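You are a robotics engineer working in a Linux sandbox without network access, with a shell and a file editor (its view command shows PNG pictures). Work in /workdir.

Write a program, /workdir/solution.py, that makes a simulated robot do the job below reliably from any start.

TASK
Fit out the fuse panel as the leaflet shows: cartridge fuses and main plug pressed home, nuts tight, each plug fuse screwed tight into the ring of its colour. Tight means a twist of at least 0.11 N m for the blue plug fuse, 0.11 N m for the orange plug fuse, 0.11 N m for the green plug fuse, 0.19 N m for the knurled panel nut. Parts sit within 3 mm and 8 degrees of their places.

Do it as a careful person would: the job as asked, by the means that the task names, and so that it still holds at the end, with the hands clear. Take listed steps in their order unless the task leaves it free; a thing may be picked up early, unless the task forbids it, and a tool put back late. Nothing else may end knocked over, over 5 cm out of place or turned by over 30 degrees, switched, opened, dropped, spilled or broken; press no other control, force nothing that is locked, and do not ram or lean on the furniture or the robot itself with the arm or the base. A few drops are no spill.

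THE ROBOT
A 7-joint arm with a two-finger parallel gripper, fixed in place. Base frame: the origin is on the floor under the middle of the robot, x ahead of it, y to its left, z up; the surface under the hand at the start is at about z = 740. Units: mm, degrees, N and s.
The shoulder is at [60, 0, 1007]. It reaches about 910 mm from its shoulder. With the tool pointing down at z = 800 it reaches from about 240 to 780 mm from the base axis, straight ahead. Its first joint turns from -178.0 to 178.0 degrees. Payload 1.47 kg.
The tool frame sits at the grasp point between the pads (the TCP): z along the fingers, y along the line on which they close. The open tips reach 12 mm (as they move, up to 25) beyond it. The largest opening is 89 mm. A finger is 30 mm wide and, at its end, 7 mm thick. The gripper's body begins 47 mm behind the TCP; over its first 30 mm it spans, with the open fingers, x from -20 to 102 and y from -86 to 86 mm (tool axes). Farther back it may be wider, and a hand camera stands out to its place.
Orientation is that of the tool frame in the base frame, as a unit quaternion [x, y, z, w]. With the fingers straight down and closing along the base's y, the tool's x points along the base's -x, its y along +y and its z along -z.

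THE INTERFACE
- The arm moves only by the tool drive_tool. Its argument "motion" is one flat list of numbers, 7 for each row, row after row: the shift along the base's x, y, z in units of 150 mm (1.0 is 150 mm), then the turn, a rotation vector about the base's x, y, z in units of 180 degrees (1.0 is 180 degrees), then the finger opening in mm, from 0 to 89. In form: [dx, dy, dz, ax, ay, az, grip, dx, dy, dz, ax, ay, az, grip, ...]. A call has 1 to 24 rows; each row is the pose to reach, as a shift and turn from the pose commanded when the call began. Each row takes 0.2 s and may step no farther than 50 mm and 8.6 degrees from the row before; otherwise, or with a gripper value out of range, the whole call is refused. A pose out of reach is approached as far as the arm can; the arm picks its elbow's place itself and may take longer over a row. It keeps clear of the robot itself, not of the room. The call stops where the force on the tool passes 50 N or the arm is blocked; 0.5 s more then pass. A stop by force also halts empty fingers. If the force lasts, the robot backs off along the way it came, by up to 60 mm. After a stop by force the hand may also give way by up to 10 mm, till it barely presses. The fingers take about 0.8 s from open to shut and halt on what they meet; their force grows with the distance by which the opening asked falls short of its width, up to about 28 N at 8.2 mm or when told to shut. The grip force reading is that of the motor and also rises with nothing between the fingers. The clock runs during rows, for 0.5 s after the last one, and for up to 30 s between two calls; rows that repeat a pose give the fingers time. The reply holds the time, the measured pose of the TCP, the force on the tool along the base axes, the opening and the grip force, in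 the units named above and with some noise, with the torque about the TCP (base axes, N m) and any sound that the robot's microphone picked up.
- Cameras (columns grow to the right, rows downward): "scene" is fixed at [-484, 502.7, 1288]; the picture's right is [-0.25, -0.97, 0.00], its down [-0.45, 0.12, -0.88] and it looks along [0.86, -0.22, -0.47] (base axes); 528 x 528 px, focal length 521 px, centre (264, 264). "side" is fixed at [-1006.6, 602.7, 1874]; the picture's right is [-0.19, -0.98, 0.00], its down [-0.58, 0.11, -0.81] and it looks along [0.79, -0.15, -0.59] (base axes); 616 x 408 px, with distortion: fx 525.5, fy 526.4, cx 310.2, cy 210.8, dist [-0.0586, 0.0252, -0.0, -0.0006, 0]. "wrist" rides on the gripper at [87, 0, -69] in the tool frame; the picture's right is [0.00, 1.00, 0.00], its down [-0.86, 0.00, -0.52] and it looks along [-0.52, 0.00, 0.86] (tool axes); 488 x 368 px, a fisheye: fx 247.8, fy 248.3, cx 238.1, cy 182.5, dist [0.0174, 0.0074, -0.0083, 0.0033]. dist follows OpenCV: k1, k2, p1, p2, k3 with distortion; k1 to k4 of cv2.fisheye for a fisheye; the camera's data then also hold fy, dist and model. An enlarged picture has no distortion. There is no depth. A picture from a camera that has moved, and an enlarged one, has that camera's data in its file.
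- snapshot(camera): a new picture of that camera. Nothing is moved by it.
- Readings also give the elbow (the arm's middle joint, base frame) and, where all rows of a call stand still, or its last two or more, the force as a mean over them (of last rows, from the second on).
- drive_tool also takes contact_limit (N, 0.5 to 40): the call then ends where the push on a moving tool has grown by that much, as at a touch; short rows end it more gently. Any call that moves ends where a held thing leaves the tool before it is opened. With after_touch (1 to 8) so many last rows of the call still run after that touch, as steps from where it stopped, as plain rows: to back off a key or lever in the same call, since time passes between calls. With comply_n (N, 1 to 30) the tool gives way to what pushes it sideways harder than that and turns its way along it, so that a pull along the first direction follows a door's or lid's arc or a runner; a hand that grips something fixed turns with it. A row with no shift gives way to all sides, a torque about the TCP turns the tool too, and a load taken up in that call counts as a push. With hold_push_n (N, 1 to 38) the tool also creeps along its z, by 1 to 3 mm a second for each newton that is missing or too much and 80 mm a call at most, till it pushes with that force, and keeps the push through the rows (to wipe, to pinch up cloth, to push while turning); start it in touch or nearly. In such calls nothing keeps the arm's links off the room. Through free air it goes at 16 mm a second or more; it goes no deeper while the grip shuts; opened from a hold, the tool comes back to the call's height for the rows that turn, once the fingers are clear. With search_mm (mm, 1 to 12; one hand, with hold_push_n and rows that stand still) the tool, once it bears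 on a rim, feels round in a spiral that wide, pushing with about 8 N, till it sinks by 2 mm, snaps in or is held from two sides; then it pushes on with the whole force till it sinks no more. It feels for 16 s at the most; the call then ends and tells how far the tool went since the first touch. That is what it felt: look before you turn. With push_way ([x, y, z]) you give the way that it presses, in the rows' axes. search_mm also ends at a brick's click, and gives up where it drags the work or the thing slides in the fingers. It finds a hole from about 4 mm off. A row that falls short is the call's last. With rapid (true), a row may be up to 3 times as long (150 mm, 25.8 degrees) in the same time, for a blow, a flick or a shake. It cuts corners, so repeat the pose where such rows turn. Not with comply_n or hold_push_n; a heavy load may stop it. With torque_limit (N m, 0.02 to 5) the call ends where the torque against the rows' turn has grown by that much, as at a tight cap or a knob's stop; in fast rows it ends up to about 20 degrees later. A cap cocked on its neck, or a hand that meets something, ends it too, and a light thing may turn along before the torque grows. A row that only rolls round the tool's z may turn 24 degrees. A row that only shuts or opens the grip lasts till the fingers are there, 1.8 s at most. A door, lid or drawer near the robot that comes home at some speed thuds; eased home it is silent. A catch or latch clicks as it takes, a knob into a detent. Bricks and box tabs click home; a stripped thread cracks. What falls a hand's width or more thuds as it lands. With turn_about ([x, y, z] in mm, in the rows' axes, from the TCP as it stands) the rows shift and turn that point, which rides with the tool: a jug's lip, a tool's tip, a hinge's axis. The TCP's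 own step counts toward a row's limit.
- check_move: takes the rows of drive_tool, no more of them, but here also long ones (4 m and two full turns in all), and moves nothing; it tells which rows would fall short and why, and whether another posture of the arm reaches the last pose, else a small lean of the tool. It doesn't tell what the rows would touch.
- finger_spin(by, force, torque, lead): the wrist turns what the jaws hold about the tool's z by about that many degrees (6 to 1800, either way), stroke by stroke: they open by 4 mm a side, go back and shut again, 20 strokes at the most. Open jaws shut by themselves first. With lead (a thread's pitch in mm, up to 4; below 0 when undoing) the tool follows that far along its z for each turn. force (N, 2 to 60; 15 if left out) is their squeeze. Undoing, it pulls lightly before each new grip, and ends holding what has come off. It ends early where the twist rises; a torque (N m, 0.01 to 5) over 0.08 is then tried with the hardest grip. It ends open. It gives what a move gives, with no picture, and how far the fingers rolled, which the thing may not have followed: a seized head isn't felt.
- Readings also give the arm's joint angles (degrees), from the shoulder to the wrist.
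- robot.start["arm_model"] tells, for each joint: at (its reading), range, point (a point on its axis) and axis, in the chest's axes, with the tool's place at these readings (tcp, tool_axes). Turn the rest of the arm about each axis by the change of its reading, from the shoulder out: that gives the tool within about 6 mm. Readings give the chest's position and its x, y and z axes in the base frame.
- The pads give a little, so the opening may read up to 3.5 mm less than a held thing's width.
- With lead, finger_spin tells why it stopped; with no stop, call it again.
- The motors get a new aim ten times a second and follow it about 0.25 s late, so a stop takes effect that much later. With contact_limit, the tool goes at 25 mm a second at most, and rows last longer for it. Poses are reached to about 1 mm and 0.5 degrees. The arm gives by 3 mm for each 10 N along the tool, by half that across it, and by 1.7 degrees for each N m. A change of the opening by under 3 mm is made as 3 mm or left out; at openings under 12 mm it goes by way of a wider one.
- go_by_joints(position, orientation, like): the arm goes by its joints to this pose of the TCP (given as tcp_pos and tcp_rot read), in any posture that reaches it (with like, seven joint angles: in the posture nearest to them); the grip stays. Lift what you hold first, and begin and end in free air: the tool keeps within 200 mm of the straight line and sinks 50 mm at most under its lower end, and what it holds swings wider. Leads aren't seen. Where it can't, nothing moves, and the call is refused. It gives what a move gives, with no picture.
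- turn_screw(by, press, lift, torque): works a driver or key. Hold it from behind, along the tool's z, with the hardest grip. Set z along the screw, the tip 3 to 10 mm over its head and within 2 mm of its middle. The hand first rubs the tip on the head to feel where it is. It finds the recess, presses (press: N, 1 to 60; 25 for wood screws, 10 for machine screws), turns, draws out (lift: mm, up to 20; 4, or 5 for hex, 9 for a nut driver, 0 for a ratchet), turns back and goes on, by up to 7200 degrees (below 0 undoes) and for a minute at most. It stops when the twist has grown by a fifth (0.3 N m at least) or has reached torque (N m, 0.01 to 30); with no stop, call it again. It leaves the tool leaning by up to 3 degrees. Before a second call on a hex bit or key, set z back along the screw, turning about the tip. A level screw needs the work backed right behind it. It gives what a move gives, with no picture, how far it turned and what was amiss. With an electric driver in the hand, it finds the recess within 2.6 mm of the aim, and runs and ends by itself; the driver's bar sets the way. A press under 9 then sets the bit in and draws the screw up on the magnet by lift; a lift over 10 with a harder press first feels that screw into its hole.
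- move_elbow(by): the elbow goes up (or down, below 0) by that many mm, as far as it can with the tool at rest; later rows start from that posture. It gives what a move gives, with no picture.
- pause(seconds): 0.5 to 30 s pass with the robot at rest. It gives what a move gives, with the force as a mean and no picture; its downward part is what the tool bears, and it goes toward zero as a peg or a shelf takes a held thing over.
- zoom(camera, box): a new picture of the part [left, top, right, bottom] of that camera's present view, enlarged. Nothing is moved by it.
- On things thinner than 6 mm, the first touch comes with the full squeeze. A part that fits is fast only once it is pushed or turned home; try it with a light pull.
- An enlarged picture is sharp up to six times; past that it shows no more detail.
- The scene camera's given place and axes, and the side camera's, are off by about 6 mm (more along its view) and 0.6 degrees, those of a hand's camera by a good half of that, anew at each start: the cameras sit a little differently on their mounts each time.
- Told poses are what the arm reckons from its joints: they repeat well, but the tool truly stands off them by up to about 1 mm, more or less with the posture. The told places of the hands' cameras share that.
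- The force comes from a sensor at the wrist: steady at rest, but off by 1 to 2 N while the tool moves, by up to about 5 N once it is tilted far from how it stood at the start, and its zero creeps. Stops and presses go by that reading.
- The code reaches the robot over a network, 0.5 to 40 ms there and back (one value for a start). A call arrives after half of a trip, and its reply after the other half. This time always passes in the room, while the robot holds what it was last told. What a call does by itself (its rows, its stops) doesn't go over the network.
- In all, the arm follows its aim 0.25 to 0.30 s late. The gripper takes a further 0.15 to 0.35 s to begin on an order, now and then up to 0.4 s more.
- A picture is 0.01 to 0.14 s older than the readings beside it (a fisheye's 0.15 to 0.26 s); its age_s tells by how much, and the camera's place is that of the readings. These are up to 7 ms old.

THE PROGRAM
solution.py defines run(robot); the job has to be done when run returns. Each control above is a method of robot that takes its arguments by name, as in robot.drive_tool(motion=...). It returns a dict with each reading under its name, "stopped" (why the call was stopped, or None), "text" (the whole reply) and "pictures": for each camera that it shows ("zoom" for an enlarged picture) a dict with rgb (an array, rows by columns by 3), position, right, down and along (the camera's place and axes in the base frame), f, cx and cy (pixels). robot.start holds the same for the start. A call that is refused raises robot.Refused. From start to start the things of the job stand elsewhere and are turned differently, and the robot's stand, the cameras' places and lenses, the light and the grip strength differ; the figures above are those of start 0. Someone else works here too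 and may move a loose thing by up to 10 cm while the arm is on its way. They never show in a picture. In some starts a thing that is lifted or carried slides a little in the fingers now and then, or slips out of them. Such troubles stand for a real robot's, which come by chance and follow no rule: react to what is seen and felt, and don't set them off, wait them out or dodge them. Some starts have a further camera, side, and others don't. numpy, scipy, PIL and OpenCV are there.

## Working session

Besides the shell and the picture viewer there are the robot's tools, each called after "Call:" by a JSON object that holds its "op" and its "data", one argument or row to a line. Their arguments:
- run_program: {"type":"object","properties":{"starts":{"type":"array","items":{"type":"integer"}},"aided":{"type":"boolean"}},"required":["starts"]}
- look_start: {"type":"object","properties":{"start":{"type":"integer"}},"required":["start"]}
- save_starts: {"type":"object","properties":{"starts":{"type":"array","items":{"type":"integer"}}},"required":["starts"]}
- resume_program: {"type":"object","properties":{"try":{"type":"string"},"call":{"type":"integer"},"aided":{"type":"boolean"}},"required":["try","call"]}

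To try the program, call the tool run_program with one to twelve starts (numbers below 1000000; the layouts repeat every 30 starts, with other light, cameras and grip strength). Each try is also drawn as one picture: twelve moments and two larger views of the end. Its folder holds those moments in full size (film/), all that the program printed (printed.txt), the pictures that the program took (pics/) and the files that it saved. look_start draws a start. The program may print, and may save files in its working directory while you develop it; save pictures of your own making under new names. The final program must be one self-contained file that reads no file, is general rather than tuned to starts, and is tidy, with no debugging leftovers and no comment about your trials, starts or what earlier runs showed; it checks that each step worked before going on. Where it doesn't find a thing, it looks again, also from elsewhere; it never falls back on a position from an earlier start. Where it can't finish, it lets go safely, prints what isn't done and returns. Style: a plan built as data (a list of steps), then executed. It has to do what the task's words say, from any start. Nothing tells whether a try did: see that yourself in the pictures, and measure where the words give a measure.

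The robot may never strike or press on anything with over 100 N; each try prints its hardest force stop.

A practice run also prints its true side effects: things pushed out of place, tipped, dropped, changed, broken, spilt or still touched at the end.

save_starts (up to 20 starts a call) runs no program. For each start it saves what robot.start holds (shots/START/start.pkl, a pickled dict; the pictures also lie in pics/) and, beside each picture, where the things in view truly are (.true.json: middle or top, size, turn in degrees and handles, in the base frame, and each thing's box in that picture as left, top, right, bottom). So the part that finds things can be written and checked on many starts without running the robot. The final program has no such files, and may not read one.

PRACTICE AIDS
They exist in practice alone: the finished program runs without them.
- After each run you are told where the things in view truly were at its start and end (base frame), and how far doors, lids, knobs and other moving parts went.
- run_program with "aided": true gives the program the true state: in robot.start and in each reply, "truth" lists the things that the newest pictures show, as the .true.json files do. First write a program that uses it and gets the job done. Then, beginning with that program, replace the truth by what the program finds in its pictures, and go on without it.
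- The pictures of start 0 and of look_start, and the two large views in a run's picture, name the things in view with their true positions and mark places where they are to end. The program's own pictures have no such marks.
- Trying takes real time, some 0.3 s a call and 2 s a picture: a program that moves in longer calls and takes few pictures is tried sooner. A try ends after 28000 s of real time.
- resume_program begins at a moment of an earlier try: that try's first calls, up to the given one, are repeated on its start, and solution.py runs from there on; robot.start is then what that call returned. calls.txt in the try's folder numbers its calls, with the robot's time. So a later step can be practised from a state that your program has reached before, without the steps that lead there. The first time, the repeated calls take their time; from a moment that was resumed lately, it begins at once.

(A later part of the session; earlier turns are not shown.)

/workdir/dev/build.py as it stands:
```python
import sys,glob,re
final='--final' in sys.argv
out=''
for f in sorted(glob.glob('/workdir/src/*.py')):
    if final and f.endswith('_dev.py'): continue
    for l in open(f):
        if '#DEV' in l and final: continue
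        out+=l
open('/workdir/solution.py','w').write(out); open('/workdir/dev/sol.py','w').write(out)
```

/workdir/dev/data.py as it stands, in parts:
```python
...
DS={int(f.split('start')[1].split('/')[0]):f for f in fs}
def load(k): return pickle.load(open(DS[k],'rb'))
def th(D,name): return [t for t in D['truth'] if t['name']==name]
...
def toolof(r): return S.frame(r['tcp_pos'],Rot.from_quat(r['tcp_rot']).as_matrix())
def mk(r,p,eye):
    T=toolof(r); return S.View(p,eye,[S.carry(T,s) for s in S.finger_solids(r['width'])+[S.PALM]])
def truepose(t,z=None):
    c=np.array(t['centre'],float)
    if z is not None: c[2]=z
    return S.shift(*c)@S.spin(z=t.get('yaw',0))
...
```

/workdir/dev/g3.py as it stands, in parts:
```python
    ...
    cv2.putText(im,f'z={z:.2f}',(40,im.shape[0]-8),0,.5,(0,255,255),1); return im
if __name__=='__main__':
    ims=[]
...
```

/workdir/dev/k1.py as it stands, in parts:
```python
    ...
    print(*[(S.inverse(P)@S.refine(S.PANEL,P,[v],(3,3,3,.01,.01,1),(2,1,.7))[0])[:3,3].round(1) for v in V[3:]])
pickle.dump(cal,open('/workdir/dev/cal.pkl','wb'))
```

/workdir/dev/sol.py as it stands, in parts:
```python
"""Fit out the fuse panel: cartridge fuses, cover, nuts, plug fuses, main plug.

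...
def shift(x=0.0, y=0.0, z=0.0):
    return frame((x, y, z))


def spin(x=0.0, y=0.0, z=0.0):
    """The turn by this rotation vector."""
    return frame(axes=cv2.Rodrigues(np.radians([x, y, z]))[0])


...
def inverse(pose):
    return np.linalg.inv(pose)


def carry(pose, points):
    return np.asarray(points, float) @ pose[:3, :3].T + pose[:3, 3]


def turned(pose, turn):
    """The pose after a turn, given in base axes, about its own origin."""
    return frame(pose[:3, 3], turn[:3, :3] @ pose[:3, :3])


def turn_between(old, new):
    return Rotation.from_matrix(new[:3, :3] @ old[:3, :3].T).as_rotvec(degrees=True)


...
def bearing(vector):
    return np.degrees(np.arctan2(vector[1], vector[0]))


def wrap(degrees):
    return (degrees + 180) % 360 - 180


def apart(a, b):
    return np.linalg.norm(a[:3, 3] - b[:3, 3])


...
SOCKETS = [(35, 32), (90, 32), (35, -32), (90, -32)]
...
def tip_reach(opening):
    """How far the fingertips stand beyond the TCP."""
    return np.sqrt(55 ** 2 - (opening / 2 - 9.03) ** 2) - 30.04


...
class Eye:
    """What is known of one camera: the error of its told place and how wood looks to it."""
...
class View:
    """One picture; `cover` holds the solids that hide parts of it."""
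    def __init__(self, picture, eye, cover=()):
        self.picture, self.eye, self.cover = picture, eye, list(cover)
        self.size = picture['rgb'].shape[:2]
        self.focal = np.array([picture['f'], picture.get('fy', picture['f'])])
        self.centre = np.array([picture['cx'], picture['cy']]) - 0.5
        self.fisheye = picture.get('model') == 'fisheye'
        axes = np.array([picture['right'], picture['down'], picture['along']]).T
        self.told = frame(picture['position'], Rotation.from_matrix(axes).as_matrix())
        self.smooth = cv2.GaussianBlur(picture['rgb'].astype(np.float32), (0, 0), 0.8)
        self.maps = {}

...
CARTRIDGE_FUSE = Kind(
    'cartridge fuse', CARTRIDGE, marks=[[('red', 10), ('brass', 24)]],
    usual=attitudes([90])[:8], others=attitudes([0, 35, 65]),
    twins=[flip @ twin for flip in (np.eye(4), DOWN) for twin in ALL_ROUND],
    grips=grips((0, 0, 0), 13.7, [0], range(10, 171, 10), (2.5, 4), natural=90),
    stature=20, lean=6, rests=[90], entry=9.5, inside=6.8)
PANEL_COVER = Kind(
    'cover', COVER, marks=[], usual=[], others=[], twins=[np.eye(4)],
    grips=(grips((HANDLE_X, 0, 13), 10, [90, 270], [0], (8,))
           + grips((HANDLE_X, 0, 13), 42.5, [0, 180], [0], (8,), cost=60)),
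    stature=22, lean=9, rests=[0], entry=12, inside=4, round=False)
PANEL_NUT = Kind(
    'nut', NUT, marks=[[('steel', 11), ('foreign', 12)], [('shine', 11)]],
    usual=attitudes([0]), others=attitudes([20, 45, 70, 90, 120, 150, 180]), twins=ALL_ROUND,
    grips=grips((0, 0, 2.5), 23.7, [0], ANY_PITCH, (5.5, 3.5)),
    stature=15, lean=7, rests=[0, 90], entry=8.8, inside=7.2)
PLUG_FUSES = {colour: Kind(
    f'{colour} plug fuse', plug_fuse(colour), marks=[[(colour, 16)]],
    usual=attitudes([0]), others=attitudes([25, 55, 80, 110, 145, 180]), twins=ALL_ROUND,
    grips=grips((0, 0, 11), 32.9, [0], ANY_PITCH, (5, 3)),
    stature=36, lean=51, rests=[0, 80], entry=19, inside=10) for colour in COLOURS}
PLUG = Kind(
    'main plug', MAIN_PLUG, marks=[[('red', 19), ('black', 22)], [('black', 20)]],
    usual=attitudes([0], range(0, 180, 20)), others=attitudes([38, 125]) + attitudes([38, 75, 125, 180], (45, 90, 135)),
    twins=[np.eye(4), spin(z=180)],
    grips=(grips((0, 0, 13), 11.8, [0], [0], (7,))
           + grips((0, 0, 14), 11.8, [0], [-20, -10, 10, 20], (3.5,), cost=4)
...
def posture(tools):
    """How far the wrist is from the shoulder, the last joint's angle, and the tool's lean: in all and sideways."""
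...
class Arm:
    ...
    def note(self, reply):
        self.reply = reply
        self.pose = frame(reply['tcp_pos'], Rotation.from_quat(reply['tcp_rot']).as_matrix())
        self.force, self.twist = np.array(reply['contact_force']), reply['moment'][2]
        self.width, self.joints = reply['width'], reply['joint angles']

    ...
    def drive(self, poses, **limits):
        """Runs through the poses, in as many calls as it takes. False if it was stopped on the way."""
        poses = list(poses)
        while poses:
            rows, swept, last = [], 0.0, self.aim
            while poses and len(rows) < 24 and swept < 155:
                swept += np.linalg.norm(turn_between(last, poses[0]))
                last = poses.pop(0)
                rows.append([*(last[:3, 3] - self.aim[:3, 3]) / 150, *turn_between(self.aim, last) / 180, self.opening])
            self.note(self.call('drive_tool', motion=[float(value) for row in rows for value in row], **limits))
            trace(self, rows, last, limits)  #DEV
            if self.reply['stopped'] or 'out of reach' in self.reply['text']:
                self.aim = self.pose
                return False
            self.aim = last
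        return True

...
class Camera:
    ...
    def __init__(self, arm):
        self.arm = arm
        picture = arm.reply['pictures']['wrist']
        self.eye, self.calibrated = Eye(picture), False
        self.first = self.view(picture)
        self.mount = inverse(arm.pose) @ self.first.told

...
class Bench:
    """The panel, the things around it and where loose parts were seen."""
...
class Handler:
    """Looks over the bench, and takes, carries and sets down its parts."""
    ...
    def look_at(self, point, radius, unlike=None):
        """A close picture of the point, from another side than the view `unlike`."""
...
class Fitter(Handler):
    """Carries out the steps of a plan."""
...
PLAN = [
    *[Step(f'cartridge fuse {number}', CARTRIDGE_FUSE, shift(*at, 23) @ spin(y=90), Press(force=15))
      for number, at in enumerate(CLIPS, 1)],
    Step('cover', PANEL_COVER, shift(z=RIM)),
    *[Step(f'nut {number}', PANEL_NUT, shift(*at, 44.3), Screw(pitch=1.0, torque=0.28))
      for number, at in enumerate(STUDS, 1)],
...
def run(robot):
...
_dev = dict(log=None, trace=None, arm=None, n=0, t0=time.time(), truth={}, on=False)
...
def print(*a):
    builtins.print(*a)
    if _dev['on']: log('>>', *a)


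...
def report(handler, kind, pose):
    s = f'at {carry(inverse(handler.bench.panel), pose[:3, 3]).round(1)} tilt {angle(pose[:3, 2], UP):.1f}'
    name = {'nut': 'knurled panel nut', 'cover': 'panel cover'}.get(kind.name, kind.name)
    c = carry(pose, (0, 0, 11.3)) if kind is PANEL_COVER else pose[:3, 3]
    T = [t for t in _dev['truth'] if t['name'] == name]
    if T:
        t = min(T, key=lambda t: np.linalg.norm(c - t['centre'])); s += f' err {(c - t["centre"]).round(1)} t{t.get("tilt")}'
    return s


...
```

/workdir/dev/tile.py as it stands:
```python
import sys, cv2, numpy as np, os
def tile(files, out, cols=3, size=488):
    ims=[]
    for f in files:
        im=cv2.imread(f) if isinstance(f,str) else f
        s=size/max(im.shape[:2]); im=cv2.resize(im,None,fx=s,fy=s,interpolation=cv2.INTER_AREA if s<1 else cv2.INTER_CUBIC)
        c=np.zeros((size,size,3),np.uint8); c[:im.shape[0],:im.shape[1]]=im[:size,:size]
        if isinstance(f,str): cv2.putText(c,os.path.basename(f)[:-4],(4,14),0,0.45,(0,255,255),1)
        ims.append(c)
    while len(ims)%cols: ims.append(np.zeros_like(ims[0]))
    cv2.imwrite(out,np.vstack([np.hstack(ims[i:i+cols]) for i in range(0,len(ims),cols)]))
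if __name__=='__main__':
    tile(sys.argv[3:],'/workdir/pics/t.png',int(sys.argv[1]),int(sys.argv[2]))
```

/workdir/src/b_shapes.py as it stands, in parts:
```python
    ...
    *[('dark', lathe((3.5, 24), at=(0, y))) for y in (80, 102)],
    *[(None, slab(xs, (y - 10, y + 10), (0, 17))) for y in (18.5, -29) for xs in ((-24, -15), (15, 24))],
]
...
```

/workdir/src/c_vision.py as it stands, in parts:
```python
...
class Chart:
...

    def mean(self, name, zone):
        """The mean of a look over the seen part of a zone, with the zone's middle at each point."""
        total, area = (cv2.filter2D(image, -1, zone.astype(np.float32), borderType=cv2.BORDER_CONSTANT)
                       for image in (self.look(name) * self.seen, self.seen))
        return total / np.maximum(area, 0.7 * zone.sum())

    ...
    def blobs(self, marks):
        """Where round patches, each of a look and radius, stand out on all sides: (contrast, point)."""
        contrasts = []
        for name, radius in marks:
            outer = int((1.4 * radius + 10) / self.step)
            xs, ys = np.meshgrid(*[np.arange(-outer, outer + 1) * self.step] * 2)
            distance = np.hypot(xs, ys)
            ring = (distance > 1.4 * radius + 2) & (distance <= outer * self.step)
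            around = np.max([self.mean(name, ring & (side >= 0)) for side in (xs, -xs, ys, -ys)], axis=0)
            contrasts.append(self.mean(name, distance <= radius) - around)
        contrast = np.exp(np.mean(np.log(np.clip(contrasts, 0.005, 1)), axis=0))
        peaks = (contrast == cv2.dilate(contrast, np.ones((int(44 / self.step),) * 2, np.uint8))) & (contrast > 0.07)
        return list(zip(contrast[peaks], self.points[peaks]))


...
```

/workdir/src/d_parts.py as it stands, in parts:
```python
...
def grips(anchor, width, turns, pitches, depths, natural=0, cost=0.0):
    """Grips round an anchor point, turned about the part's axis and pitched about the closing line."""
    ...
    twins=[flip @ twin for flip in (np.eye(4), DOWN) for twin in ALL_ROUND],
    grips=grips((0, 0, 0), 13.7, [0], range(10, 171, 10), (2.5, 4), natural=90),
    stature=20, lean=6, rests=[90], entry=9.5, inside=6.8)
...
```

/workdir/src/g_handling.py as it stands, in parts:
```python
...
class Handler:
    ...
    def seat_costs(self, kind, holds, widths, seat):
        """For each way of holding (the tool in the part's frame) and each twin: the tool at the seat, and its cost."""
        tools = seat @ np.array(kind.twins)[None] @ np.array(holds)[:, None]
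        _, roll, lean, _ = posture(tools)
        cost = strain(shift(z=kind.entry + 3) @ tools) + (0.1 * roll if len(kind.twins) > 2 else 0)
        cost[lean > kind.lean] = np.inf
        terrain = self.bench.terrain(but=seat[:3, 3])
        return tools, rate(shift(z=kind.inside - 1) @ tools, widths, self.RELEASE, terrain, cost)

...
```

```bash
cd /workdir; cat > dev/mock.py <<'E'
# A crude stand-in for the robot: perfect moves, vision replaced by the truth. Only for catching errors in the planners.
from data import *
from sol import *
import builtins
S._dev['say']='-v' in sys.argv
class Refused(Exception): pass
NAME={'knurled panel nut':PANEL_NUT,'panel cover':PANEL_COVER,'cartridge fuse':CARTRIDGE_FUSE,'main plug':PLUG,**{k.name:k for k in PLUG_FUSES.values()}}
class Mock:
    Refused=Refused
    def __init__(s,k):
        s.D=D=load(k); s.start=D['start']; s.T=toolof(s.start); s.w=88.8; s.t=0; s.j7=s.start['joint angles'][6]; s.held=None; s.tw=0; s.F=0; s.pics=0; s.calls=0
        s.panel=truepose(th(D,'fuse panel')[0],740); s.parts=[]
        for t in D['truth']:
            if t['name'] in NAME:
                kind=NAME[t['name']]; P=truepose(t)
                if kind is PANEL_COVER: P[2,3]=740
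                elif kind is CARTRIDGE_FUSE: P=P@spin(y=90+t['tilt'])
                else: P=P@spin(x=t['tilt'])
                s.parts.append([kind,P])
        s.mount=inverse(s.T)@View(s.start['pictures']['wrist'],None).told
    def reply(s,stop=None,text=''):
        s.calls+=1
        return dict(t=s.t,tcp_pos=list(s.T[:3,3]),tcp_rot=list(Rot.from_matrix(s.T[:3,:3]).as_quat()),contact_force=[0,0,s.F],moment=[0,0,s.tw],width=s.w,stopped=stop,text=text,pictures={},**{'joint angles':[0,0,0,0,0,0,s.j7]})
    def seat(s,P):
        return min(PLAN,key=lambda st:np.linalg.norm((s.panel@st.seat)[:2,3]-P[:2,3]))
    def drive_tool(s,motion,contact_limit=None,torque_limit=None):
        rows=np.array(motion).reshape(-1,7); assert len(rows)<=24; T0=last=s.T; s.t+=.5; stop=None; s.tw=0
        for r in rows:
            T=shift(*r[:3]*150)@turned(T0,spin(*r[3:6]*180)); tb=turn_between(last,T); roll=np.linalg.norm(np.cross(tb,last[:3,2]))<.5 and apart(T,last)<1
            if apart(T,last)>50 or np.linalg.norm(tb)>(24.01 if roll else 8.6): raise Refused(f'row {apart(T,last)} {tb}')
            s.t+=max(.2,apart(T,last)/25 if contact_limit else 0); last=T
            if posture(T)[0]>649: builtins.print('OUT OF REACH',posture(T)[0]); return s.reply(None,'out of reach')
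            s.j7+=wrap(posture(T)[1]-s.j7)
            if abs(s.j7)>175: builtins.print('J7',s.j7)
            if r[6]==0 and not s.held and s.w>0:
                p=min(s.parts,key=lambda p:np.linalg.norm(p[1][:3,3]-carry(T,(0,0,22)))); s.t+=1
                if np.linalg.norm(p[1][:3,3]-carry(T,(0,0,22)))<20:
                    s.held=(p,inverse(T)@p[1]); s.w=min(p[0].grips,key=lambda g:abs(g.width-s.w+10)).width
                else: s.w=0
            elif r[6]>0: s.held=None; s.t+=(s.w!=r[6]); s.w=r[6]
            s.F=0
            if s.held:
                p,h=s.held; P=T@h; st=s.seat(P); Z=s.panel@st.seat
                if np.hypot(*(P-Z)[:2,3])<3:
                    rest=Z[2,3]+{'nut':5.7,'cov':0,'car':4,'mai':8}.get(p[0].name[:3],5)
                    if contact_limit and P[2,3]<rest: T=shift(z=rest-P[2,3])@T; stop='touch'
                    if p[0] is PLUG and P[2,3]<rest+1: s.F=12
                    if isinstance(st.fasten,Screw) and P[2,3]<Z[2,3]: s.tw=.02*(Z[2,3]-P[2,3])/st.fasten.pitch*360; stop='torque' if torque_limit and s.tw>.1 else None
                p[1]=T@h
            elif s.w==0:
                p=min(s.parts,key=lambda p:np.linalg.norm(p[1][:3,3]-carry(T,(0,0,32)))); Z=s.panel@s.seat(p[1]).seat
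                if apart(Z,p[1])<10:
                    top=carry(Z,p[0].points)[:,2].max()+tip_reach(0)
                    if T[2,3]<top: T=shift(z=top-T[2,3])@T; s.F=40; p[1][2,3]=Z[2,3]; stop='touch' if contact_limit else None
            s.T=T
            if stop: break
        return s.reply(stop)
    def pic(s,name):
        s.pics+=1; C=s.T@s.mount
        return dict(pictures={name:{**s.start['pictures']['wrist'],'position':C[:3,3],'right':C[:3,0],'down':C[:3,1],'along':C[:3,2]}})
    def snapshot(s,camera): return s.pic('wrist')
    def zoom(s,camera,box): return s.pic('zoom')
def go(k):
    R=Mock(k); D=R.D; cal=pickle.load(open('/workdir/dev/cal.pkl','rb'))
    def meas(kind,shape,guesses,views,limit,*a):
        c=[p for p in R.parts if p[0] is kind and apart(p[1],guesses[0])<limit+8]
        return (min(c,key=lambda p:apart(p[1],guesses[0]))[1].copy(),.9) if c else (guesses[0],0)
    S.measure=meas; S.Bench.follow_panel=lambda self,*a: self.panel
    S.Bench.search_panel=lambda self,*a: setattr(self,'panel',R.panel)
    def calib(eye,*a): eye.fix=cal[k][0]; return R.panel,.9
    S.calibrate=calib; S.prepare=lambda f,st: st
    def sweep(self):
        SWEEP(self); return [mk(v[1],v[2],self.camera.eye) for v in D['views'][:3]]
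    S.Handler.sweep=sweep
    def ring(self,step):
        self.look_at((self.bench.panel@step.seat)[:3,3],45); return dict(zip(SOCKETS,['blue','orange','green','blue']))[tuple(step.seat[:2,3])]
    S.Fitter.ring_colour=ring
    S.Eye.learn_wood=(lambda f:lambda self,px: f(self,px))(LW)
    t0=time.time(); S.run(R); builtins.print('start',k,'robot',round(R.t),'calls',R.calls,'pics',R.pics,'cpu',round(time.time()-t0))
SWEEP=S.Handler.sweep; LW=S.Eye.learn_wood
if __name__=='__main__':
    for k in sys.argv[1:]:
        if k!='-v': go(int(k))
E
cd dev; timeout 560 python3 mock.py 0 -v 2>&1 | cut -c1-260 | head -150
```

```text
===== cartridge fuse 1 0
cover roughly 0.26 [340. 290. 743.] -45.00
wall 414.17 0.01 leaflet [-73.97 123.53  -0.    -0.     0.    11.5 ]
calibrated 0.90 [-1.73  0.21 -7.09 -0.08 -0.12  0.24] [463. 421. 740.] -45.00
wall 416.97 0.01 leaflet [-76.16 123.71   0.     0.    -0.    11.23]
board 0.53 0.84 [-238.8   -99.31   -0.      0.     -0.      0.02]
block 0.58 0.78 [250.21 -75.19   0.    -0.     0.    -0.15]
carton 0.48 0.53 [-470.27   56.77    0.      0.      0.      4.62]
cover 0.37 0.78 [   8.8  -178.66    1.35   -0.07   -0.62   -0.93]
sightings [('cartr', 0.26, -240, -80), ('cartr', 0.24, -238, -127), ('main ', 0.3, -343, -162), ('main ', 0.14, -45, 2), ('main ', 0.14, 127, -42), ('main ', 0.13, -98, 0), ('main ', 0.12, -8, -170), ('blue ', 0.69, 370, -125), ('blue ', 0.49, 222, -195), ('or
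examine cartridge fuse 0.90 at [-238.3  -81.3   21. ] tilt 98.0
examine cartridge fuse 0.90 at [-238.3  -81.3   21. ] tilt 98.0
grip cost 174.38 onward 156.66 width 13.70 gap 16 pitch 80.00 posture [455.85 -64.56  18.    16.04]
hover 0.90 [0. 0. 0.]
in hand cartridge fuse 0.90 [ 0.  0. -0.  0.  0.  0.] held [-7.    0.   22.42] at [-360.  -70.   35.] tilt 90.0
set down at [-360.  -70.    3.] tilt 90.0
examine cartridge fuse 0.90 at [-360.  -70.    3.] tilt 90.0
examine cartridge fuse 0.90 at [-360.  -70.    3.] tilt 90.0
cartridge fuse 1: the cartridge fuse cannot be gripped where it lies
===== cartridge fuse 1 1
board 0.53 0.84 [-238.8   -99.31   -0.      0.     -0.      0.02]
block 0.58 0.78 [250.21 -75.19   0.    -0.     0.    -0.15]
carton 0.48 0.54 [-470.28   56.79    0.      0.      0.      4.49]
cover 0.37 0.78 [   8.8  -178.66    1.35   -0.07   -0.62   -0.93]
sightings [('cartr', 0.26, -240, -80), ('cartr', 0.24, -238, -127), ('main ', 0.3, -343, -162), ('main ', 0.14, -45, 2), ('main ', 0.14, 127, -42), ('main ', 0.13, -98, 0), ('main ', 0.12, -8, -170), ('blue ', 0.69, 370, -125), ('blue ', 0.49, 222, -195), ('or
inspect 0 [0. 0. 0.] [-0.  0.  0.] at [-96.6  26.1  23. ] tilt 90.0
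examine cartridge fuse 0 at [-240.  -80.   18.] tilt 90.0
examine cartridge fuse 0.90 at [-237.6 -128.7   21. ] tilt 98.0
examine cartridge fuse 0.90 at [-237.6 -128.7   21. ] tilt 98.0
grip cost 174.33 onward 156.66 width 13.70 gap 16 pitch 80.00 posture [411.27 -62.35  18.    15.7 ]
hover 0.90 [0. 0. 0.]
in hand cartridge fuse 0.90 [0. 0. 0. 0. 0. 0.] held [-7.    0.   22.42] at [-360.  -70.   35.] tilt 90.0
set down at [-360.  -70.    3.] tilt 90.0
examine cartridge fuse 0.90 at [-360.  -70.    3.] tilt 90.0
examine cartridge fuse 0.90 at [-360.  -70.    3.] tilt 90.0
cartridge fuse 1: the cartridge fuse cannot be gripped where it lies
===== cartridge fuse 1 2
board 0.53 0.84 [-238.8   -99.31   -0.      0.     -0.      0.02]
block 0.58 0.78 [250.21 -75.19   0.    -0.     0.    -0.15]
carton 0.48 0.54 [-470.28   56.78    0.      0.      0.      4.49]
cover 0.37 0.78 [   8.8  -178.66    1.35   -0.07   -0.62   -0.93]
sightings [('cartr', 0.24, -238, -127), ('main ', 0.3, -343, -162), ('main ', 0.14, -45, 2), ('main ', 0.14, 127, -42), ('main ', 0.13, -98, 0), ('main ', 0.12, -8, -170), ('blue ', 0.69, 370, -125), ('blue ', 0.49, 222, -195), ('orang', 0.66, 340, -205), ('or
inspect 0 [0. 0. 0.] [-0.  0.  0.] at [-96.6  26.1  23. ] tilt 90.0
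examine cartridge fuse 0 at [-237.5 -127.5   18. ] tilt 90.0
examine cartridge fuse 0 at [-240.  -80.   18.] tilt 90.0
cartridge fuse 1: the cartridge fuse is not where it was seen
===== cartridge fuse 1 3
board 0.53 0.84 [-238.8   -99.31   -0.      0.     -0.      0.02]
block 0.58 0.78 [250.21 -75.19   0.    -0.     0.    -0.15]
carton 0.48 0.54 [-470.28   56.78    0.      0.      0.      4.49]
cover 0.37 0.78 [   8.8  -178.66    1.35   -0.07   -0.62   -0.93]
sightings [('main ', 0.3, -343, -162), ('main ', 0.14, -45, 2), ('main ', 0.14, 127, -42), ('main ', 0.13, -98, 0), ('main ', 0.12, -8, -170), ('blue ', 0.69, 370, -125), ('blue ', 0.49, 222, -195), ('orang', 0.66, 340, -205), ('orang', 0.13, -125, 25), ('gree
inspect 0 [0. 0. 0.] [-0.  0.  0.] at [-96.6  26.1  23. ] tilt 90.0
examine cartridge fuse 0 at [-240.  -80.   18.] tilt 90.0
examine cartridge fuse 0 at [-237.5 -127.5   18. ] tilt 90.0
cartridge fuse 1: the cartridge fuse is not where it was seen
===== cartridge fuse 1 4
board 0.53 0.84 [-238.8   -99.31   -0.      0.     -0.      0.02]
block 0.58 0.78 [250.21 -75.19   0.    -0.     0.    -0.15]
carton 0.48 0.54 [-470.28   56.78    0.      0.      0.      4.49]
cover 0.37 0.78 [   8.8  -178.66    1.35   -0.07   -0.62   -0.93]
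sightings [('main ', 0.3, -343, -162), ('main ', 0.14, -45, 2), ('main ', 0.14, 127, -42), ('main ', 0.13, -98, 0), ('main ', 0.12, -8, -170), ('blue ', 0.69, 370, -125), ('blue ', 0.49, 222, -195), ('orang', 0.66, 340, -205), ('orang', 0.13, -125, 25), ('gree
inspect 0 [0. 0. 0.] [-0.  0.  0.] at [-96.6  26.1  23. ] tilt 90.0
examine cartridge fuse 0 at [-240.  -80.   18.] tilt 90.0
examine cartridge fuse 0 at [-237.5 -127.5   18. ] tilt 90.0
cartridge fuse 1: the cartridge fuse is not where it was seen
===== cartridge fuse 1 5
board 0.53 0.84 [-238.8   -99.31   -0.      0.     -0.      0.02]
block 0.58 0.78 [250.21 -75.19   0.    -0.     0.    -0.15]
carton 0.48 0.54 [-470.28   56.78    0.      0.      0.      4.49]
cover 0.37 0.78 [   8.8  -178.66    1.35   -0.07   -0.62   -0.93]
sightings [('main ', 0.3, -343, -162), ('main ', 0.14, -45, 2), ('main ', 0.14, 127, -42), ('main ', 0.13, -98, 0), ('main ', 0.12, -8, -170), ('blue ', 0.69, 370, -125), ('blue ', 0.49, 222, -195), ('orang', 0.66, 340, -205), ('orang', 0.13, -125, 25), ('gree
inspect 0 [0. 0. 0.] [-0.  0.  0.] at [-96.6  26.1  23. ] tilt 90.0
examine cartridge fuse 0 at [-240.  -80.   18.] tilt 90.0
examine cartridge fuse 0 at [-237.5 -127.5   18. ] tilt 90.0
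cartridge fuse 1: the cartridge fuse is not where it was seen
===== cartridge fuse 1 6
board 0.53 0.84 [-238.8   -99.31   -0.      0.     -0.      0.02]
block 0.58 0.78 [250.21 -75.19   0.    -0.     0.    -0.15]
carton 0.48 0.54 [-470.28   56.78    0.      0.      0.      4.49]
cover 0.37 0.78 [   8.8  -178.66    1.35   -0.07   -0.62   -0.93]
sightings [('main ', 0.3, -343, -162), ('main ', 0.14, -45, 2), ('main ', 0.14, 127, -42), ('main ', 0.13, -98, 0), ('main ', 0.12, -8, -170), ('blue ', 0.69, 370, -125), ('blue ', 0.49, 222, -195), ('orang', 0.66, 340, -205), ('orang', 0.13, -125, 25), ('gree
inspect 0 [0. 0. 0.] [-0.  0.  0.] at [-96.6  26.1  23. ] tilt 90.0
examine cartridge fuse 0 at [-240.  -80.   18.] tilt 90.0
examine cartridge fuse 0 at [-237.5 -127.5   18. ] tilt 90.0
cartridge fuse 1: the cartridge fuse is not where it was seen
not done: cartridge fuse 1, cartridge fuse 2, cover, nut 1, nut 2, plug fuse 1, plug fuse 2, plug fuse 3, plug fuse 4, main plug
start 0 robot 271 calls 131 pics 81 cpu 49
```

```bash
cd /workdir; sed -i 's/rate(shift(z=kind.inside - 1) @ tools/rate(shift(z=kind.inside) @ tools/' src/g_handling.py; python3 dev/build.py; cd dev; python3 - <<'E'
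p='mock.py'; s=open(p).read()
s=s.replace("""                p[1]=T@h
""","""                low=carry(T@h,p[0].points)[:,2].min()
                if low<739.9: T=shift(z=740-low)@T; stop='touch' if contact_limit else None
                p[1]=T@h
""")
s=s.replace("S.prepare=lambda f,st: st","S.prepare=lambda f,st: st; S.Fitter.ATTEMPTS=1")
open(p,'w').write(s)
E
timeout 560 python3 mock.py 0 -v 2>&1 | grep -v -e '^examine' -e '^hover' -e 'twist' -e '^in hand'| cut -c1-170 | head -70
```

```text
===== cartridge fuse 1 0
cover roughly 0.26 [340. 290. 743.] -45.00
wall 414.17 0.01 leaflet [-73.97 123.53  -0.    -0.     0.    11.5 ]
calibrated 0.90 [-1.73  0.21 -7.09 -0.08 -0.12  0.24] [463. 421. 740.] -45.00
wall 416.97 0.01 leaflet [-76.16 123.71   0.     0.    -0.    11.23]
board 0.53 0.84 [-238.8   -99.31   -0.      0.     -0.      0.02]
block 0.58 0.78 [250.21 -75.19   0.    -0.     0.    -0.15]
carton 0.48 0.53 [-470.27   56.77    0.      0.      0.      4.62]
cover 0.37 0.78 [   8.8  -178.66    1.35   -0.07   -0.62   -0.93]
sightings [('cartr', 0.26, -240, -80), ('cartr', 0.24, -238, -127), ('main ', 0.3, -343, -162), ('main ', 0.14, -45, 2), ('main ', 0.14, 127, -42), ('main ', 0.13, -98, 0
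grip cost 174.38 onward 156.66 width 13.70 gap 16 pitch 80.00 posture [455.85 -64.56  18.    16.04]
set down at [-360.  -70.    7.] tilt 90.0
grip cost 1.78 onward -0.32 width 13.70 gap 16 pitch 90.00 posture [557.91 -68.98   0.     0.  ]
  felt (0, 0) height 4.00 side [0. 0.] [0. 0.] [0 0 0]
  pressed 15 height 0.00
inspect 0.90 [0. 0. 0.] [-0.  0.  0.] at [-96.6  26.1  23. ] tilt 90.0
done: cartridge fuse 1
===== cartridge fuse 2 0
grip cost 173.99 onward 156.66 width 13.70 gap 16 pitch 100.00 posture [411.27 117.65  18.    15.7 ]
set down at [-360.  -70.    7.] tilt 90.0
grip cost 1.89 onward -0.23 width 13.70 gap 16 pitch 90.00 posture [557.91 111.02   0.     0.  ]
  felt (0, 0) height 4.00 side [0. 0.] [0. 0.] [0 0 0]
  pressed 15 height 0.00
inspect 0.90 [0. 0. 0.] [-0.  0.  0.] at [-96.6 -26.1  23. ] tilt 90.0
done: cartridge fuse 2
===== cover 0
grip cost 22.10 onward 0.00 width 10 gap 16 pitch 0.00 posture [328.72   1.9    0.     0.  ]
  felt (0, 0) height 0.00 side [0. 0.] [0. 0.] [0 0 0]
done: cover
===== nut 1 0
grip cost -13.27 onward -13.56 width 23.70 gap 16 pitch 0.00 posture [398.14  36.2    0.     0.  ]
  felt (0, 0) height 5.70 side [0. 0.] [0. 0.] [0 0 0]
inspect 0.90 [ 0.   -0.05  0.  ] [ 0.    0.   -0.05] at [-137.     0.    44.2] tilt 0.0
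done: nut 1
===== nut 2 0
grip cost -11.48 onward -13.20 width 23.70 gap 16 pitch 0.00 posture [419.4   85.31   0.     0.  ]
  felt (0, 0) height 5.70 side [0. 0.] [0. 0.] [0 0 0]
inspect 0.90 [ 0.   -0.04  0.  ] [-0.    0.   -0.04] at [137.    0.   44.3] tilt 0.0
done: nut 2
===== plug fuse 1 0
grip cost 4.64 onward -7.45 width 32.90 gap 16 pitch 20.00 posture [ 442.71 -139.15   20.     12.46]
  felt (0, 0) height 5.00 side [0. 0.] [0. 0.] [0 0 0]
inspect 0.90 [ 0.   -0.12  0.  ] [-0.    0.   -0.12] at [35.  32.  34.9] tilt 0.0
done: plug fuse 1
===== plug fuse 2 0
grip cost -3.39 onward -10.46 width 32.90 gap 16 pitch 10.00 posture [ 401.39 -126.08   10.      8.02]
  felt (0, 0) height 5.00 side [0. 0.] [0. 0.] [0 0 0]
inspect 0.90 [ 0.   -0.11  0.  ] [-0.    0.   -0.11] at [90.  32.  34.9] tilt 0.0
done: plug fuse 2
===== plug fuse 3 0
plug fuse 3: the green plug fuse is not where it was seen
not done: plug fuse 3, plug fuse 4, main plug
start 0 robot 706 calls 400 pics 76 cpu 22
```

```bash
cd /workdir/dev; timeout 560 python3 mock.py 0 -v 2>&1 | grep -e '^sightings' -e '^examine gre' | cut -c1-700 | head; python3 - <<'E'
from data import *
ims=[]
for k in (0,7,11):
    D=load(k)
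    for v in D['views']:
        if v[0]=='cartridge fuse': ims.append(cv2.resize(v[2]['rgb'][:,:,::-1],(380,380)))
cv2.imwrite('/workdir/pics/t.png',np.vstack([np.hstack(ims[:3]),np.hstack(ims[3:6])]))
for k in DS:
    print(k,[(t['tilt'],t['centre'][2]) for t in th(load(k),'cartridge fuse')],end=' ')
E
```

```text
sightings [('cartr', 0.26, -240, -80), ('cartr', 0.24, -238, -127), ('main ', 0.3, -343, -162), ('main ', 0.14, -45, 2), ('main ', 0.14, 127, -42), ('main ', 0.13, -98, 0), ('main ', 0.12, -8, -170), ('blue ', 0.69, 370, -125), ('blue ', 0.49, 222, -195), ('orang', 0.66, 340, -205), ('orang', 0.13, -125, 25), ('green', 0.85, -588, 48), ('green', 0.79, -585, -32), ('green', 0.62, -565, 225), ('green', 0.59, 317, 70), ('green', 0.58, -585, -185), ('green', 0.3, -488, -132), ('nut', 0.89, -243, -182), ('nut', 0.88, -185, -127), ('nut', 0.58, 62, -120), ('nut', 0.14, 330, 78), ('nut', 0.48, 65, -227), ('nut', 0.45, 350, -275), ('nut', 0.12, -522, 220)]
examine green plug fuse 0 at [-587.5   47.5   18. ] tilt 0.0
0 [(8, 761.0), (8, 761.0)] 1 [(8, 761.0), (8, 761.0)] 2 [(8, 761.0), (8, 761.0)] 4 [(8, 761.0), (8, 761.0)] 6 [(8, 761.0), (8, 761.0)] 7 [(8, 761.0), (8, 761.0)] 8 [(8, 761.0), (8, 761.0)] 9 [(8, 761.0), (8, 761.0)] 10 [(8, 761.0), (8, 761.0)] 11 [(8, 761.0), (8, 761.0)] 12 [(8, 761.0), (8, 761.0)] 13 [(8, 761.0), (8, 761.0)] 14 [(8, 761.0), (8, 761.0)] 15 [(8, 761.0), (8, 761.0)] 16 [(8, 761.0), (8, 761.0)] 17 [(8, 761.0), (8, 761.0)] 
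```

View /workdir/pics/t.png

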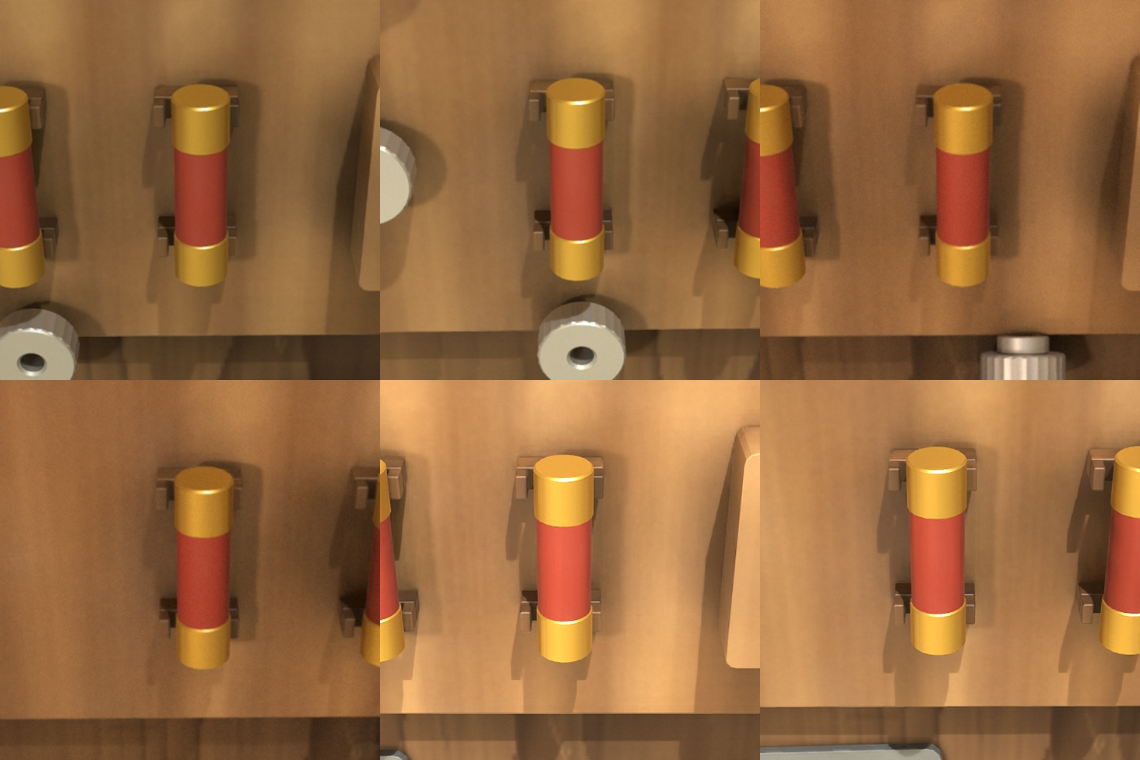

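```bash
cd /workdir; python3 - <<'E'
p='src/b_shapes.py'; s=open(p).read()
s=s.replace("(y - 10, y + 10), (0, 17))) for y in (18.5, -29)","(y - 10, y + 10), (0, 14))) for y in (18.5, -29)")
open(p,'w').write(s)
p='src/c_vision.py'; s=open(p).read()
s=s.replace("def mean(self, name, zone):","def mean(self, name, zone, least=0.7):").replace("np.maximum(area, 0.7 * zone.sum())","np.maximum(area, least * zone.sum())")
s=s.replace("self.mean(name, ring & (side >= 0)) for side","self.mean(name, ring & (side >= 0), 0.05) for side")
open(p,'w').write(s)
p='src/d_parts.py'; s=open(p).read()
s=s.replace("grips((0, 0, 0), 13.7, [0], range(10, 171, 10), (2.5, 4), natural=90)","grips((0, 0, 0), 13.7, [0], [86, 94, *range(10, 171, 10)], (2.5, 4), natural=90)")
open(p,'w').write(s)
E
python3 dev/build.py; cd dev; (timeout 570 python3 mock.py 0 1 2 4 6 7 8 9 -v > /tmp/m1.txt 2>&1 &  timeout 570 python3 mock.py 10 11 12 13 14 15 16 17 -v > /tmp/m2.txt 2>&1; wait); cat /tmp/m1.txt /tmp/m2.txt | grep -e '^start' -e 'not done' -e '^set down' -e '^OUT' -e '^J7' -e Error -e '^[a-z ]*[0-9]*: the' -e 'while' -e File | cut -c1-170
```

```text
plug fuse 3: the green plug fuse is not where it was seen
not done: plug fuse 3, plug fuse 4, main plug
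start 0 robot 647 calls 368 pics 68 cpu 21
set down at [-140.  -130.     7.3] tilt 0.0
plug fuse 3: the green plug fuse is not where it was seen
not done: plug fuse 3, plug fuse 4, main plug
start 1 robot 674 calls 383 pics 72 cpu 18
J7 -178.86122285695907
J7 -178.86122142671334
J7 -178.86121774190684
J7 -178.861211128154
J7 -178.861211128154
plug fuse 3: the green plug fuse is not where it was seen
not done: plug fuse 3, plug fuse 4, main plug
start 2 robot 665 calls 392 pics 68 cpu 22
J7 175.54846528013712
J7 175.54846528013712
J7 175.54846528013712
J7 175.54846528013712
J7 175.54846528013712
plug fuse 3: the green plug fuse is not where it was seen
not done: plug fuse 3, plug fuse 4, main plug
start 4 robot 664 calls 381 pics 68 cpu 22
J7 -181.14882785227584
J7 -181.148821699193
J7 -181.148814915119
J7 -181.14880756842453
J7 -181.14880756842453
plug fuse 3: the green plug fuse is not where it was seen
not done: plug fuse 3, plug fuse 4, main plug
start 6 robot 638 calls 351 pics 68 cpu 22
nut 2: the nut cannot be gripped where it lies
not done: nut 2, plug fuse 1, plug fuse 2, plug fuse 3, plug fuse 4, main plug
start 7 robot 327 calls 178 pics 42 cpu 19
plug fuse 3: the green plug fuse is not where it was seen
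not done: plug fuse 3, plug fuse 4, main plug
start 8 robot 654 calls 372 pics 68 cpu 22
set down at [-380.  -190.     7.3] tilt 0.0
main plug: the main plug is not where it was seen
not done: main plug
start 9 robot 867 calls 528 pics 91 cpu 25
cover: the cover cannot be gripped where it lies
not done: cover, nut 1, nut 2, plug fuse 1, plug fuse 2, plug fuse 3, plug fuse 4, main plug
start 10 robot 139 calls 70 pics 28 cpu 15
plug fuse 3: the green plug fuse is not where it was seen
not done: plug fuse 3, plug fuse 4, main plug
start 11 robot 694 calls 421 pics 68 cpu 18
cover: the cover cannot be gripped where it lies
not done: cover, nut 1, nut 2, plug fuse 1, plug fuse 2, plug fuse 3, plug fuse 4, main plug
start 12 robot 136 calls 69 pics 28 cpu 15
set down at [  23.3 -166.2    0. ] tilt 0.0
set down at [  23.3 -166.2    0. ] tilt 0.0
set down at [  23.3 -166.2    0. ] tilt 0.0
set down at [  23.3 -166.2    0. ] tilt 0.0
not done: cover, nut 1, nut 2, plug fuse 1, plug fuse 2, plug fuse 3, plug fuse 4, main plug
start 13 robot 250 calls 132 pics 42 cpu 19
cover: the cover cannot be gripped where it lies
not done: cover, nut 1, nut 2, plug fuse 1, plug fuse 2, plug fuse 3, plug fuse 4, main plug
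start 14 robot 141 calls 71 pics 28 cpu 17
plug fuse 3: the green plug fuse is not where it was seen
not done: plug fuse 3, plug fuse 4, main plug
start 15 robot 618 calls 343 pics 68 cpu 23
J7 -177.91021870619727
J7 -177.91021870619724
J7 -177.91021870619724
J7 -177.91021870619724
plug fuse 3: the green plug fuse is not where it was seen
not done: plug fuse 3, plug fuse 4, main plug
start 16 robot 632 calls 356 pics 68 cpu 22
plug fuse 3: the green plug fuse is not where it was seen
not done: plug fuse 3, plug fuse 4, main plug
start 17 robot 683 calls 402 pics 68 cpu 23
```

```bash
cd /workdir/dev; grep -e '^sightings' /tmp/m1.txt | sed -e "s/.*\(('green.*\)('nut.*/\1/" | cut -c1-200; grep -B4 -m1 '^J7' /tmp/m1.txt | cut -c1-200; grep -A12 '===== cover' /tmp/m2.txt | grep -e grip -e 'examine cover' | cut -c1-200; python3 - <<'E'
from data import *
D=load(11); 
for j in D['start']['arm_model']['joints'] if 'joints' in D['start']['arm_model'] else D['start']['arm_model'].items(): print(j)
R=[]
for k in DS:
    D=load(k)
    for v in D['views']:
        T=toolof(v[1]); R.append([k,*S.posture(T),*v[1]['joint angles']])
R=np.array(R); print(R[np.argsort(R[:,1])[:10]].round())
for k in DS:
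    c=th(load(k),'panel cover')[0]['centre']; p=th(load(k),'fuse panel')[0]; print(k,round(np.hypot(*c[:2])),round(np.hypot(*p['centre'][:2])),p['yaw'],round(S.bearing(p['centre'])),end=' | ')
E
```

```text
('green', 0.3, -488, -132), ('nut', 0.89, -243, -182), ('nut', 0.88, -185, -127), ('nut', 0.58, 62, -120), ('nut', 0.14, 330, 78), ('nut', 0.48, 65, -227), ('nut', 0.4, 132, -122), 
('green', 0.28, -493, -135), ('nut', 0.89, -205, 160), ('nut', 0.88, -380, -118), ('nut', 0.54, 35, -120), ('nut', 0.5, 50, -225), ('nut', 0.15, 225, 65), 
('green', 0.15, -498, -87), ('nut', 0.96, -205, -235), ('nut', 0.91, -363, -102), ('nut', 0.54, 37, -102), ('nut', 0.13, 270, 43), ('nut', 0.42, 62, -207), 
('green', 0.26, -490, -135), ('nut', 0.98, -405, -197), ('nut', 0.9, -380, -45), ('nut', 0.6, -110, -277), ('nut', 0.53, 52, -125), ('nut', 0.49, -23, -282), 
('green', 0.25, -488, -135), ('nut', 0.88, -340, -92), ('nut', 0.79, -265, 122), ('nut', 0.76, 160, -272), ('nut', 0.62, -58, -212), ('nut', 0.53, -50, -105), ('nut', 0.14, 228, -242), 
('green', 0.31, -485, -132), ('nut', 0.76, -213, 72), ('nut', 0.7, -185, -38), ('nut', 0.17, 235, -230), ('nut', 0.5, 60, -103), ('nut', 0.48, 360, -193), ('nut', 0.46, 80, -208), 
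('green', 0.21, -492, -90), ('nut', 0.95, -235, -230), ('nut', 0.79, -353, 42), ('nut', 0.55, 50, -117), ('nut', 0.53, 355, -200), ('nut', 0.51, 65, -222), ('nut', 0.14, 295, 35), 
('green', 0.26, -488, -132), ('nut', 0.96, -255, -212), ('nut', 0.85, -330, -85), ('nut', 0.53, 32, -107), ('nut', 0.5, 40, -215), ('nut', 0.47, 365, -195), ('nut', 0.13, 355, -15), 
not done: plug fuse 3, plug fuse 4, main plug
start 1 robot 674 calls 383 pics 72 cpu 18
===== cartridge fuse 1 0
cover roughly 0.41 [380. 270. 743.] -38.00
J7 -178.86122285695907
examine cover 0.90 at [ -21.9 -181.7    0. ] tilt 0.0
cover: the cover cannot be gripped where it lies
examine cover 0.90 at [ -19.1 -164.8    0. ] tilt 0.0
grip cost 5.23 onward 3.35 width 10 gap 16 pitch 0.00 posture [442.74   1.83   0.     0.  ]
examine cover 0.90 at [ 0. -0. 34.] tilt 0.0
grip cost -2.74 onward -2.76 width 23.70 gap 16 pitch 0.00 posture [435.09  32.52   0.     0.  ]
examine cover 0.90 at [   2.8 -178.2    0. ] tilt 0.0
cover: the cover cannot be gripped where it lies
examine cover 0.90 at [  23.3 -166.2    0. ] tilt 0.0
grip cost 168.90 onward 150.00 width 10 gap 16 pitch 0.00 posture [340.75   0.02   0.     0.  ]
examine cover 0.90 at [  23.3 -166.2    0. ] tilt 0.0
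grip cost 168.89 onward 150.00 width 10 gap 16 pitch 0.00 posture [340.75   0.02   0.     0.  ]
examine cover 0.90 at [  23.3 -166.2    0. ] tilt 0.0
grip cost 168.89 onward 150.00 width 10 gap 16 pitch 0.00 posture [340.75   0.02   0.     0.  ]
examine cover 0.90 at [   9.9 -176.8    0. ] tilt 0.0
cover: the cover cannot be gripped where it lies
examine cover 0.90 at [ -11.3 -168.3    0. ] tilt 0.0
grip cost 61.89 onward 0.00 width 42.50 gap 16 pitch 0.00 posture [394.49 102.43   0.     0.  ]
examine cover 0.90 at [ 0.  0. 34.] tilt 0.0
grip cost -12.14 onward -13.25 width 23.70 gap 16 pitch 0.00 posture [598.31 -57.53   0.     0.  ]
examine cover 0.90 at [   7.1 -171.1    0. ] tilt 0.0
grip cost 75.86 onward 0.00 width 42.50 gap 16 pitch 0.00 posture [345.52  75.49   0.     0.  ]
examine cover 0.90 at [-0. -0. 34.] tilt 0.0
grip cost -7.43 onward -13.02 width 23.70 gap 16 pitch 0.00 posture [378.17  66.37   0.     0.  ]
examine cover 0.90 at [  14.1 -161.2    0. ] tilt 0.0
grip cost 14.14 onward 0.00 width 10 gap 16 pitch 0.00 posture [356.59 -18.14   0.     0.  ]
examine cover 0.90 at [-0. -0. 34.] tilt 0.0
grip cost -12.63 onward -13.02 width 23.70 gap 16 pitch 0.00 posture [398.52  24.19   0.     0.  ]
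('at', [86.77, -42.95, -55.59, 125.38, -34.34, 83.51, -135.64])
('range', [[-175.0, 175.0], [-116.0, 118.0], [-175.0, 175.0], [-3.0, 181.0], [-175.0, 175.0], [-95.0, 178.0], [-175.0, 175.0]])
('point', [[60.0, 0.0, 0.0], [60.0, 0.0, 0.0], [48.8, -199.3, 214.5], [93.2, -180.1, 234.7], [372.9, 30.7, 260.6], [372.9, 30.7, 260.6], [427.5, 84.0, 163.8]])
('axis', [[0.0, 0.0, 1.0], [-0.9984, 0.0563, 0.0], [-0.0384, -0.6802, 0.732], [-0.5303, 0.6347, 0.5621], [0.7128, 0.6927, -0.1099], [-0.6968, 0.7172, 0.0017], [0.0011, 0.0034, -1.0]])
('slides', [False, False, False, False, False, False, False])
('tcp', [427.7, 84.5, 14.0])
('tool_axes', [[-1.0, 0.0033, -0.0011], [0.0033, 1.0, 0.0034], [0.0011, 0.0034, -1.0]])
[[  14.  291. -114.    0.    0.   18.  -21.    4.  150.    2.   50. -115.]
 [  10.  303.  -86.    0.    0.   33.  -17.   16.  148.    6.   49.  -91.]
 [   9.  313. -107.    0.    0.   38.  -16.  -10.  146.   -4.   50. -104.]
 [  12.  316.  -75.    0.    0.   40.  -14.   20.  145.    7.   48.  -80.]
 [  14.  317.  -76.    0.    0.   37.  -14.   22.  145.    7.   48.  -81.]
 [  10.  317.   -5.   31.    2.   52.   -7.  -12.  145.    5.   11.   -9.]
 [  12.  320.    9.   31.    4.   57.   -6.   -6.  144.  -19.   12.   24.]
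 [   9.  321.    8.   31.    4.   58.   -6.   -6.  144.  -18.   12.   23.]
 [  14.  321.    8.   31.    4.   54.   -6.   -2.  144.  -17.   12.   22.]
 [   6.  327. -106.    0.    0.   15.  -12.   13.  143.    4.   48. -109.]]
0 449 626 -45.0 42 | 1 494 675 -90.0 2 | 2 463 630 -45.0 38 | 4 448 630 -45.0 38 | 6 446 602 -45.0 28 | 7 545 699 -45.0 30 | 8 454 630 -45.0 38 | 9 408 575 -45.0 47 | 10 397 580 -45.0 37 | 11 560 725 -45.0 43 | 12 397 575 -45.0 47 | 13 462 626 -45.0 42 | 14 398 575 -45.0 47 | 15 507 675 -45.0 47 | 16 474 638 -45.0 33 | 17 486 638 -45.0 33 | 
```

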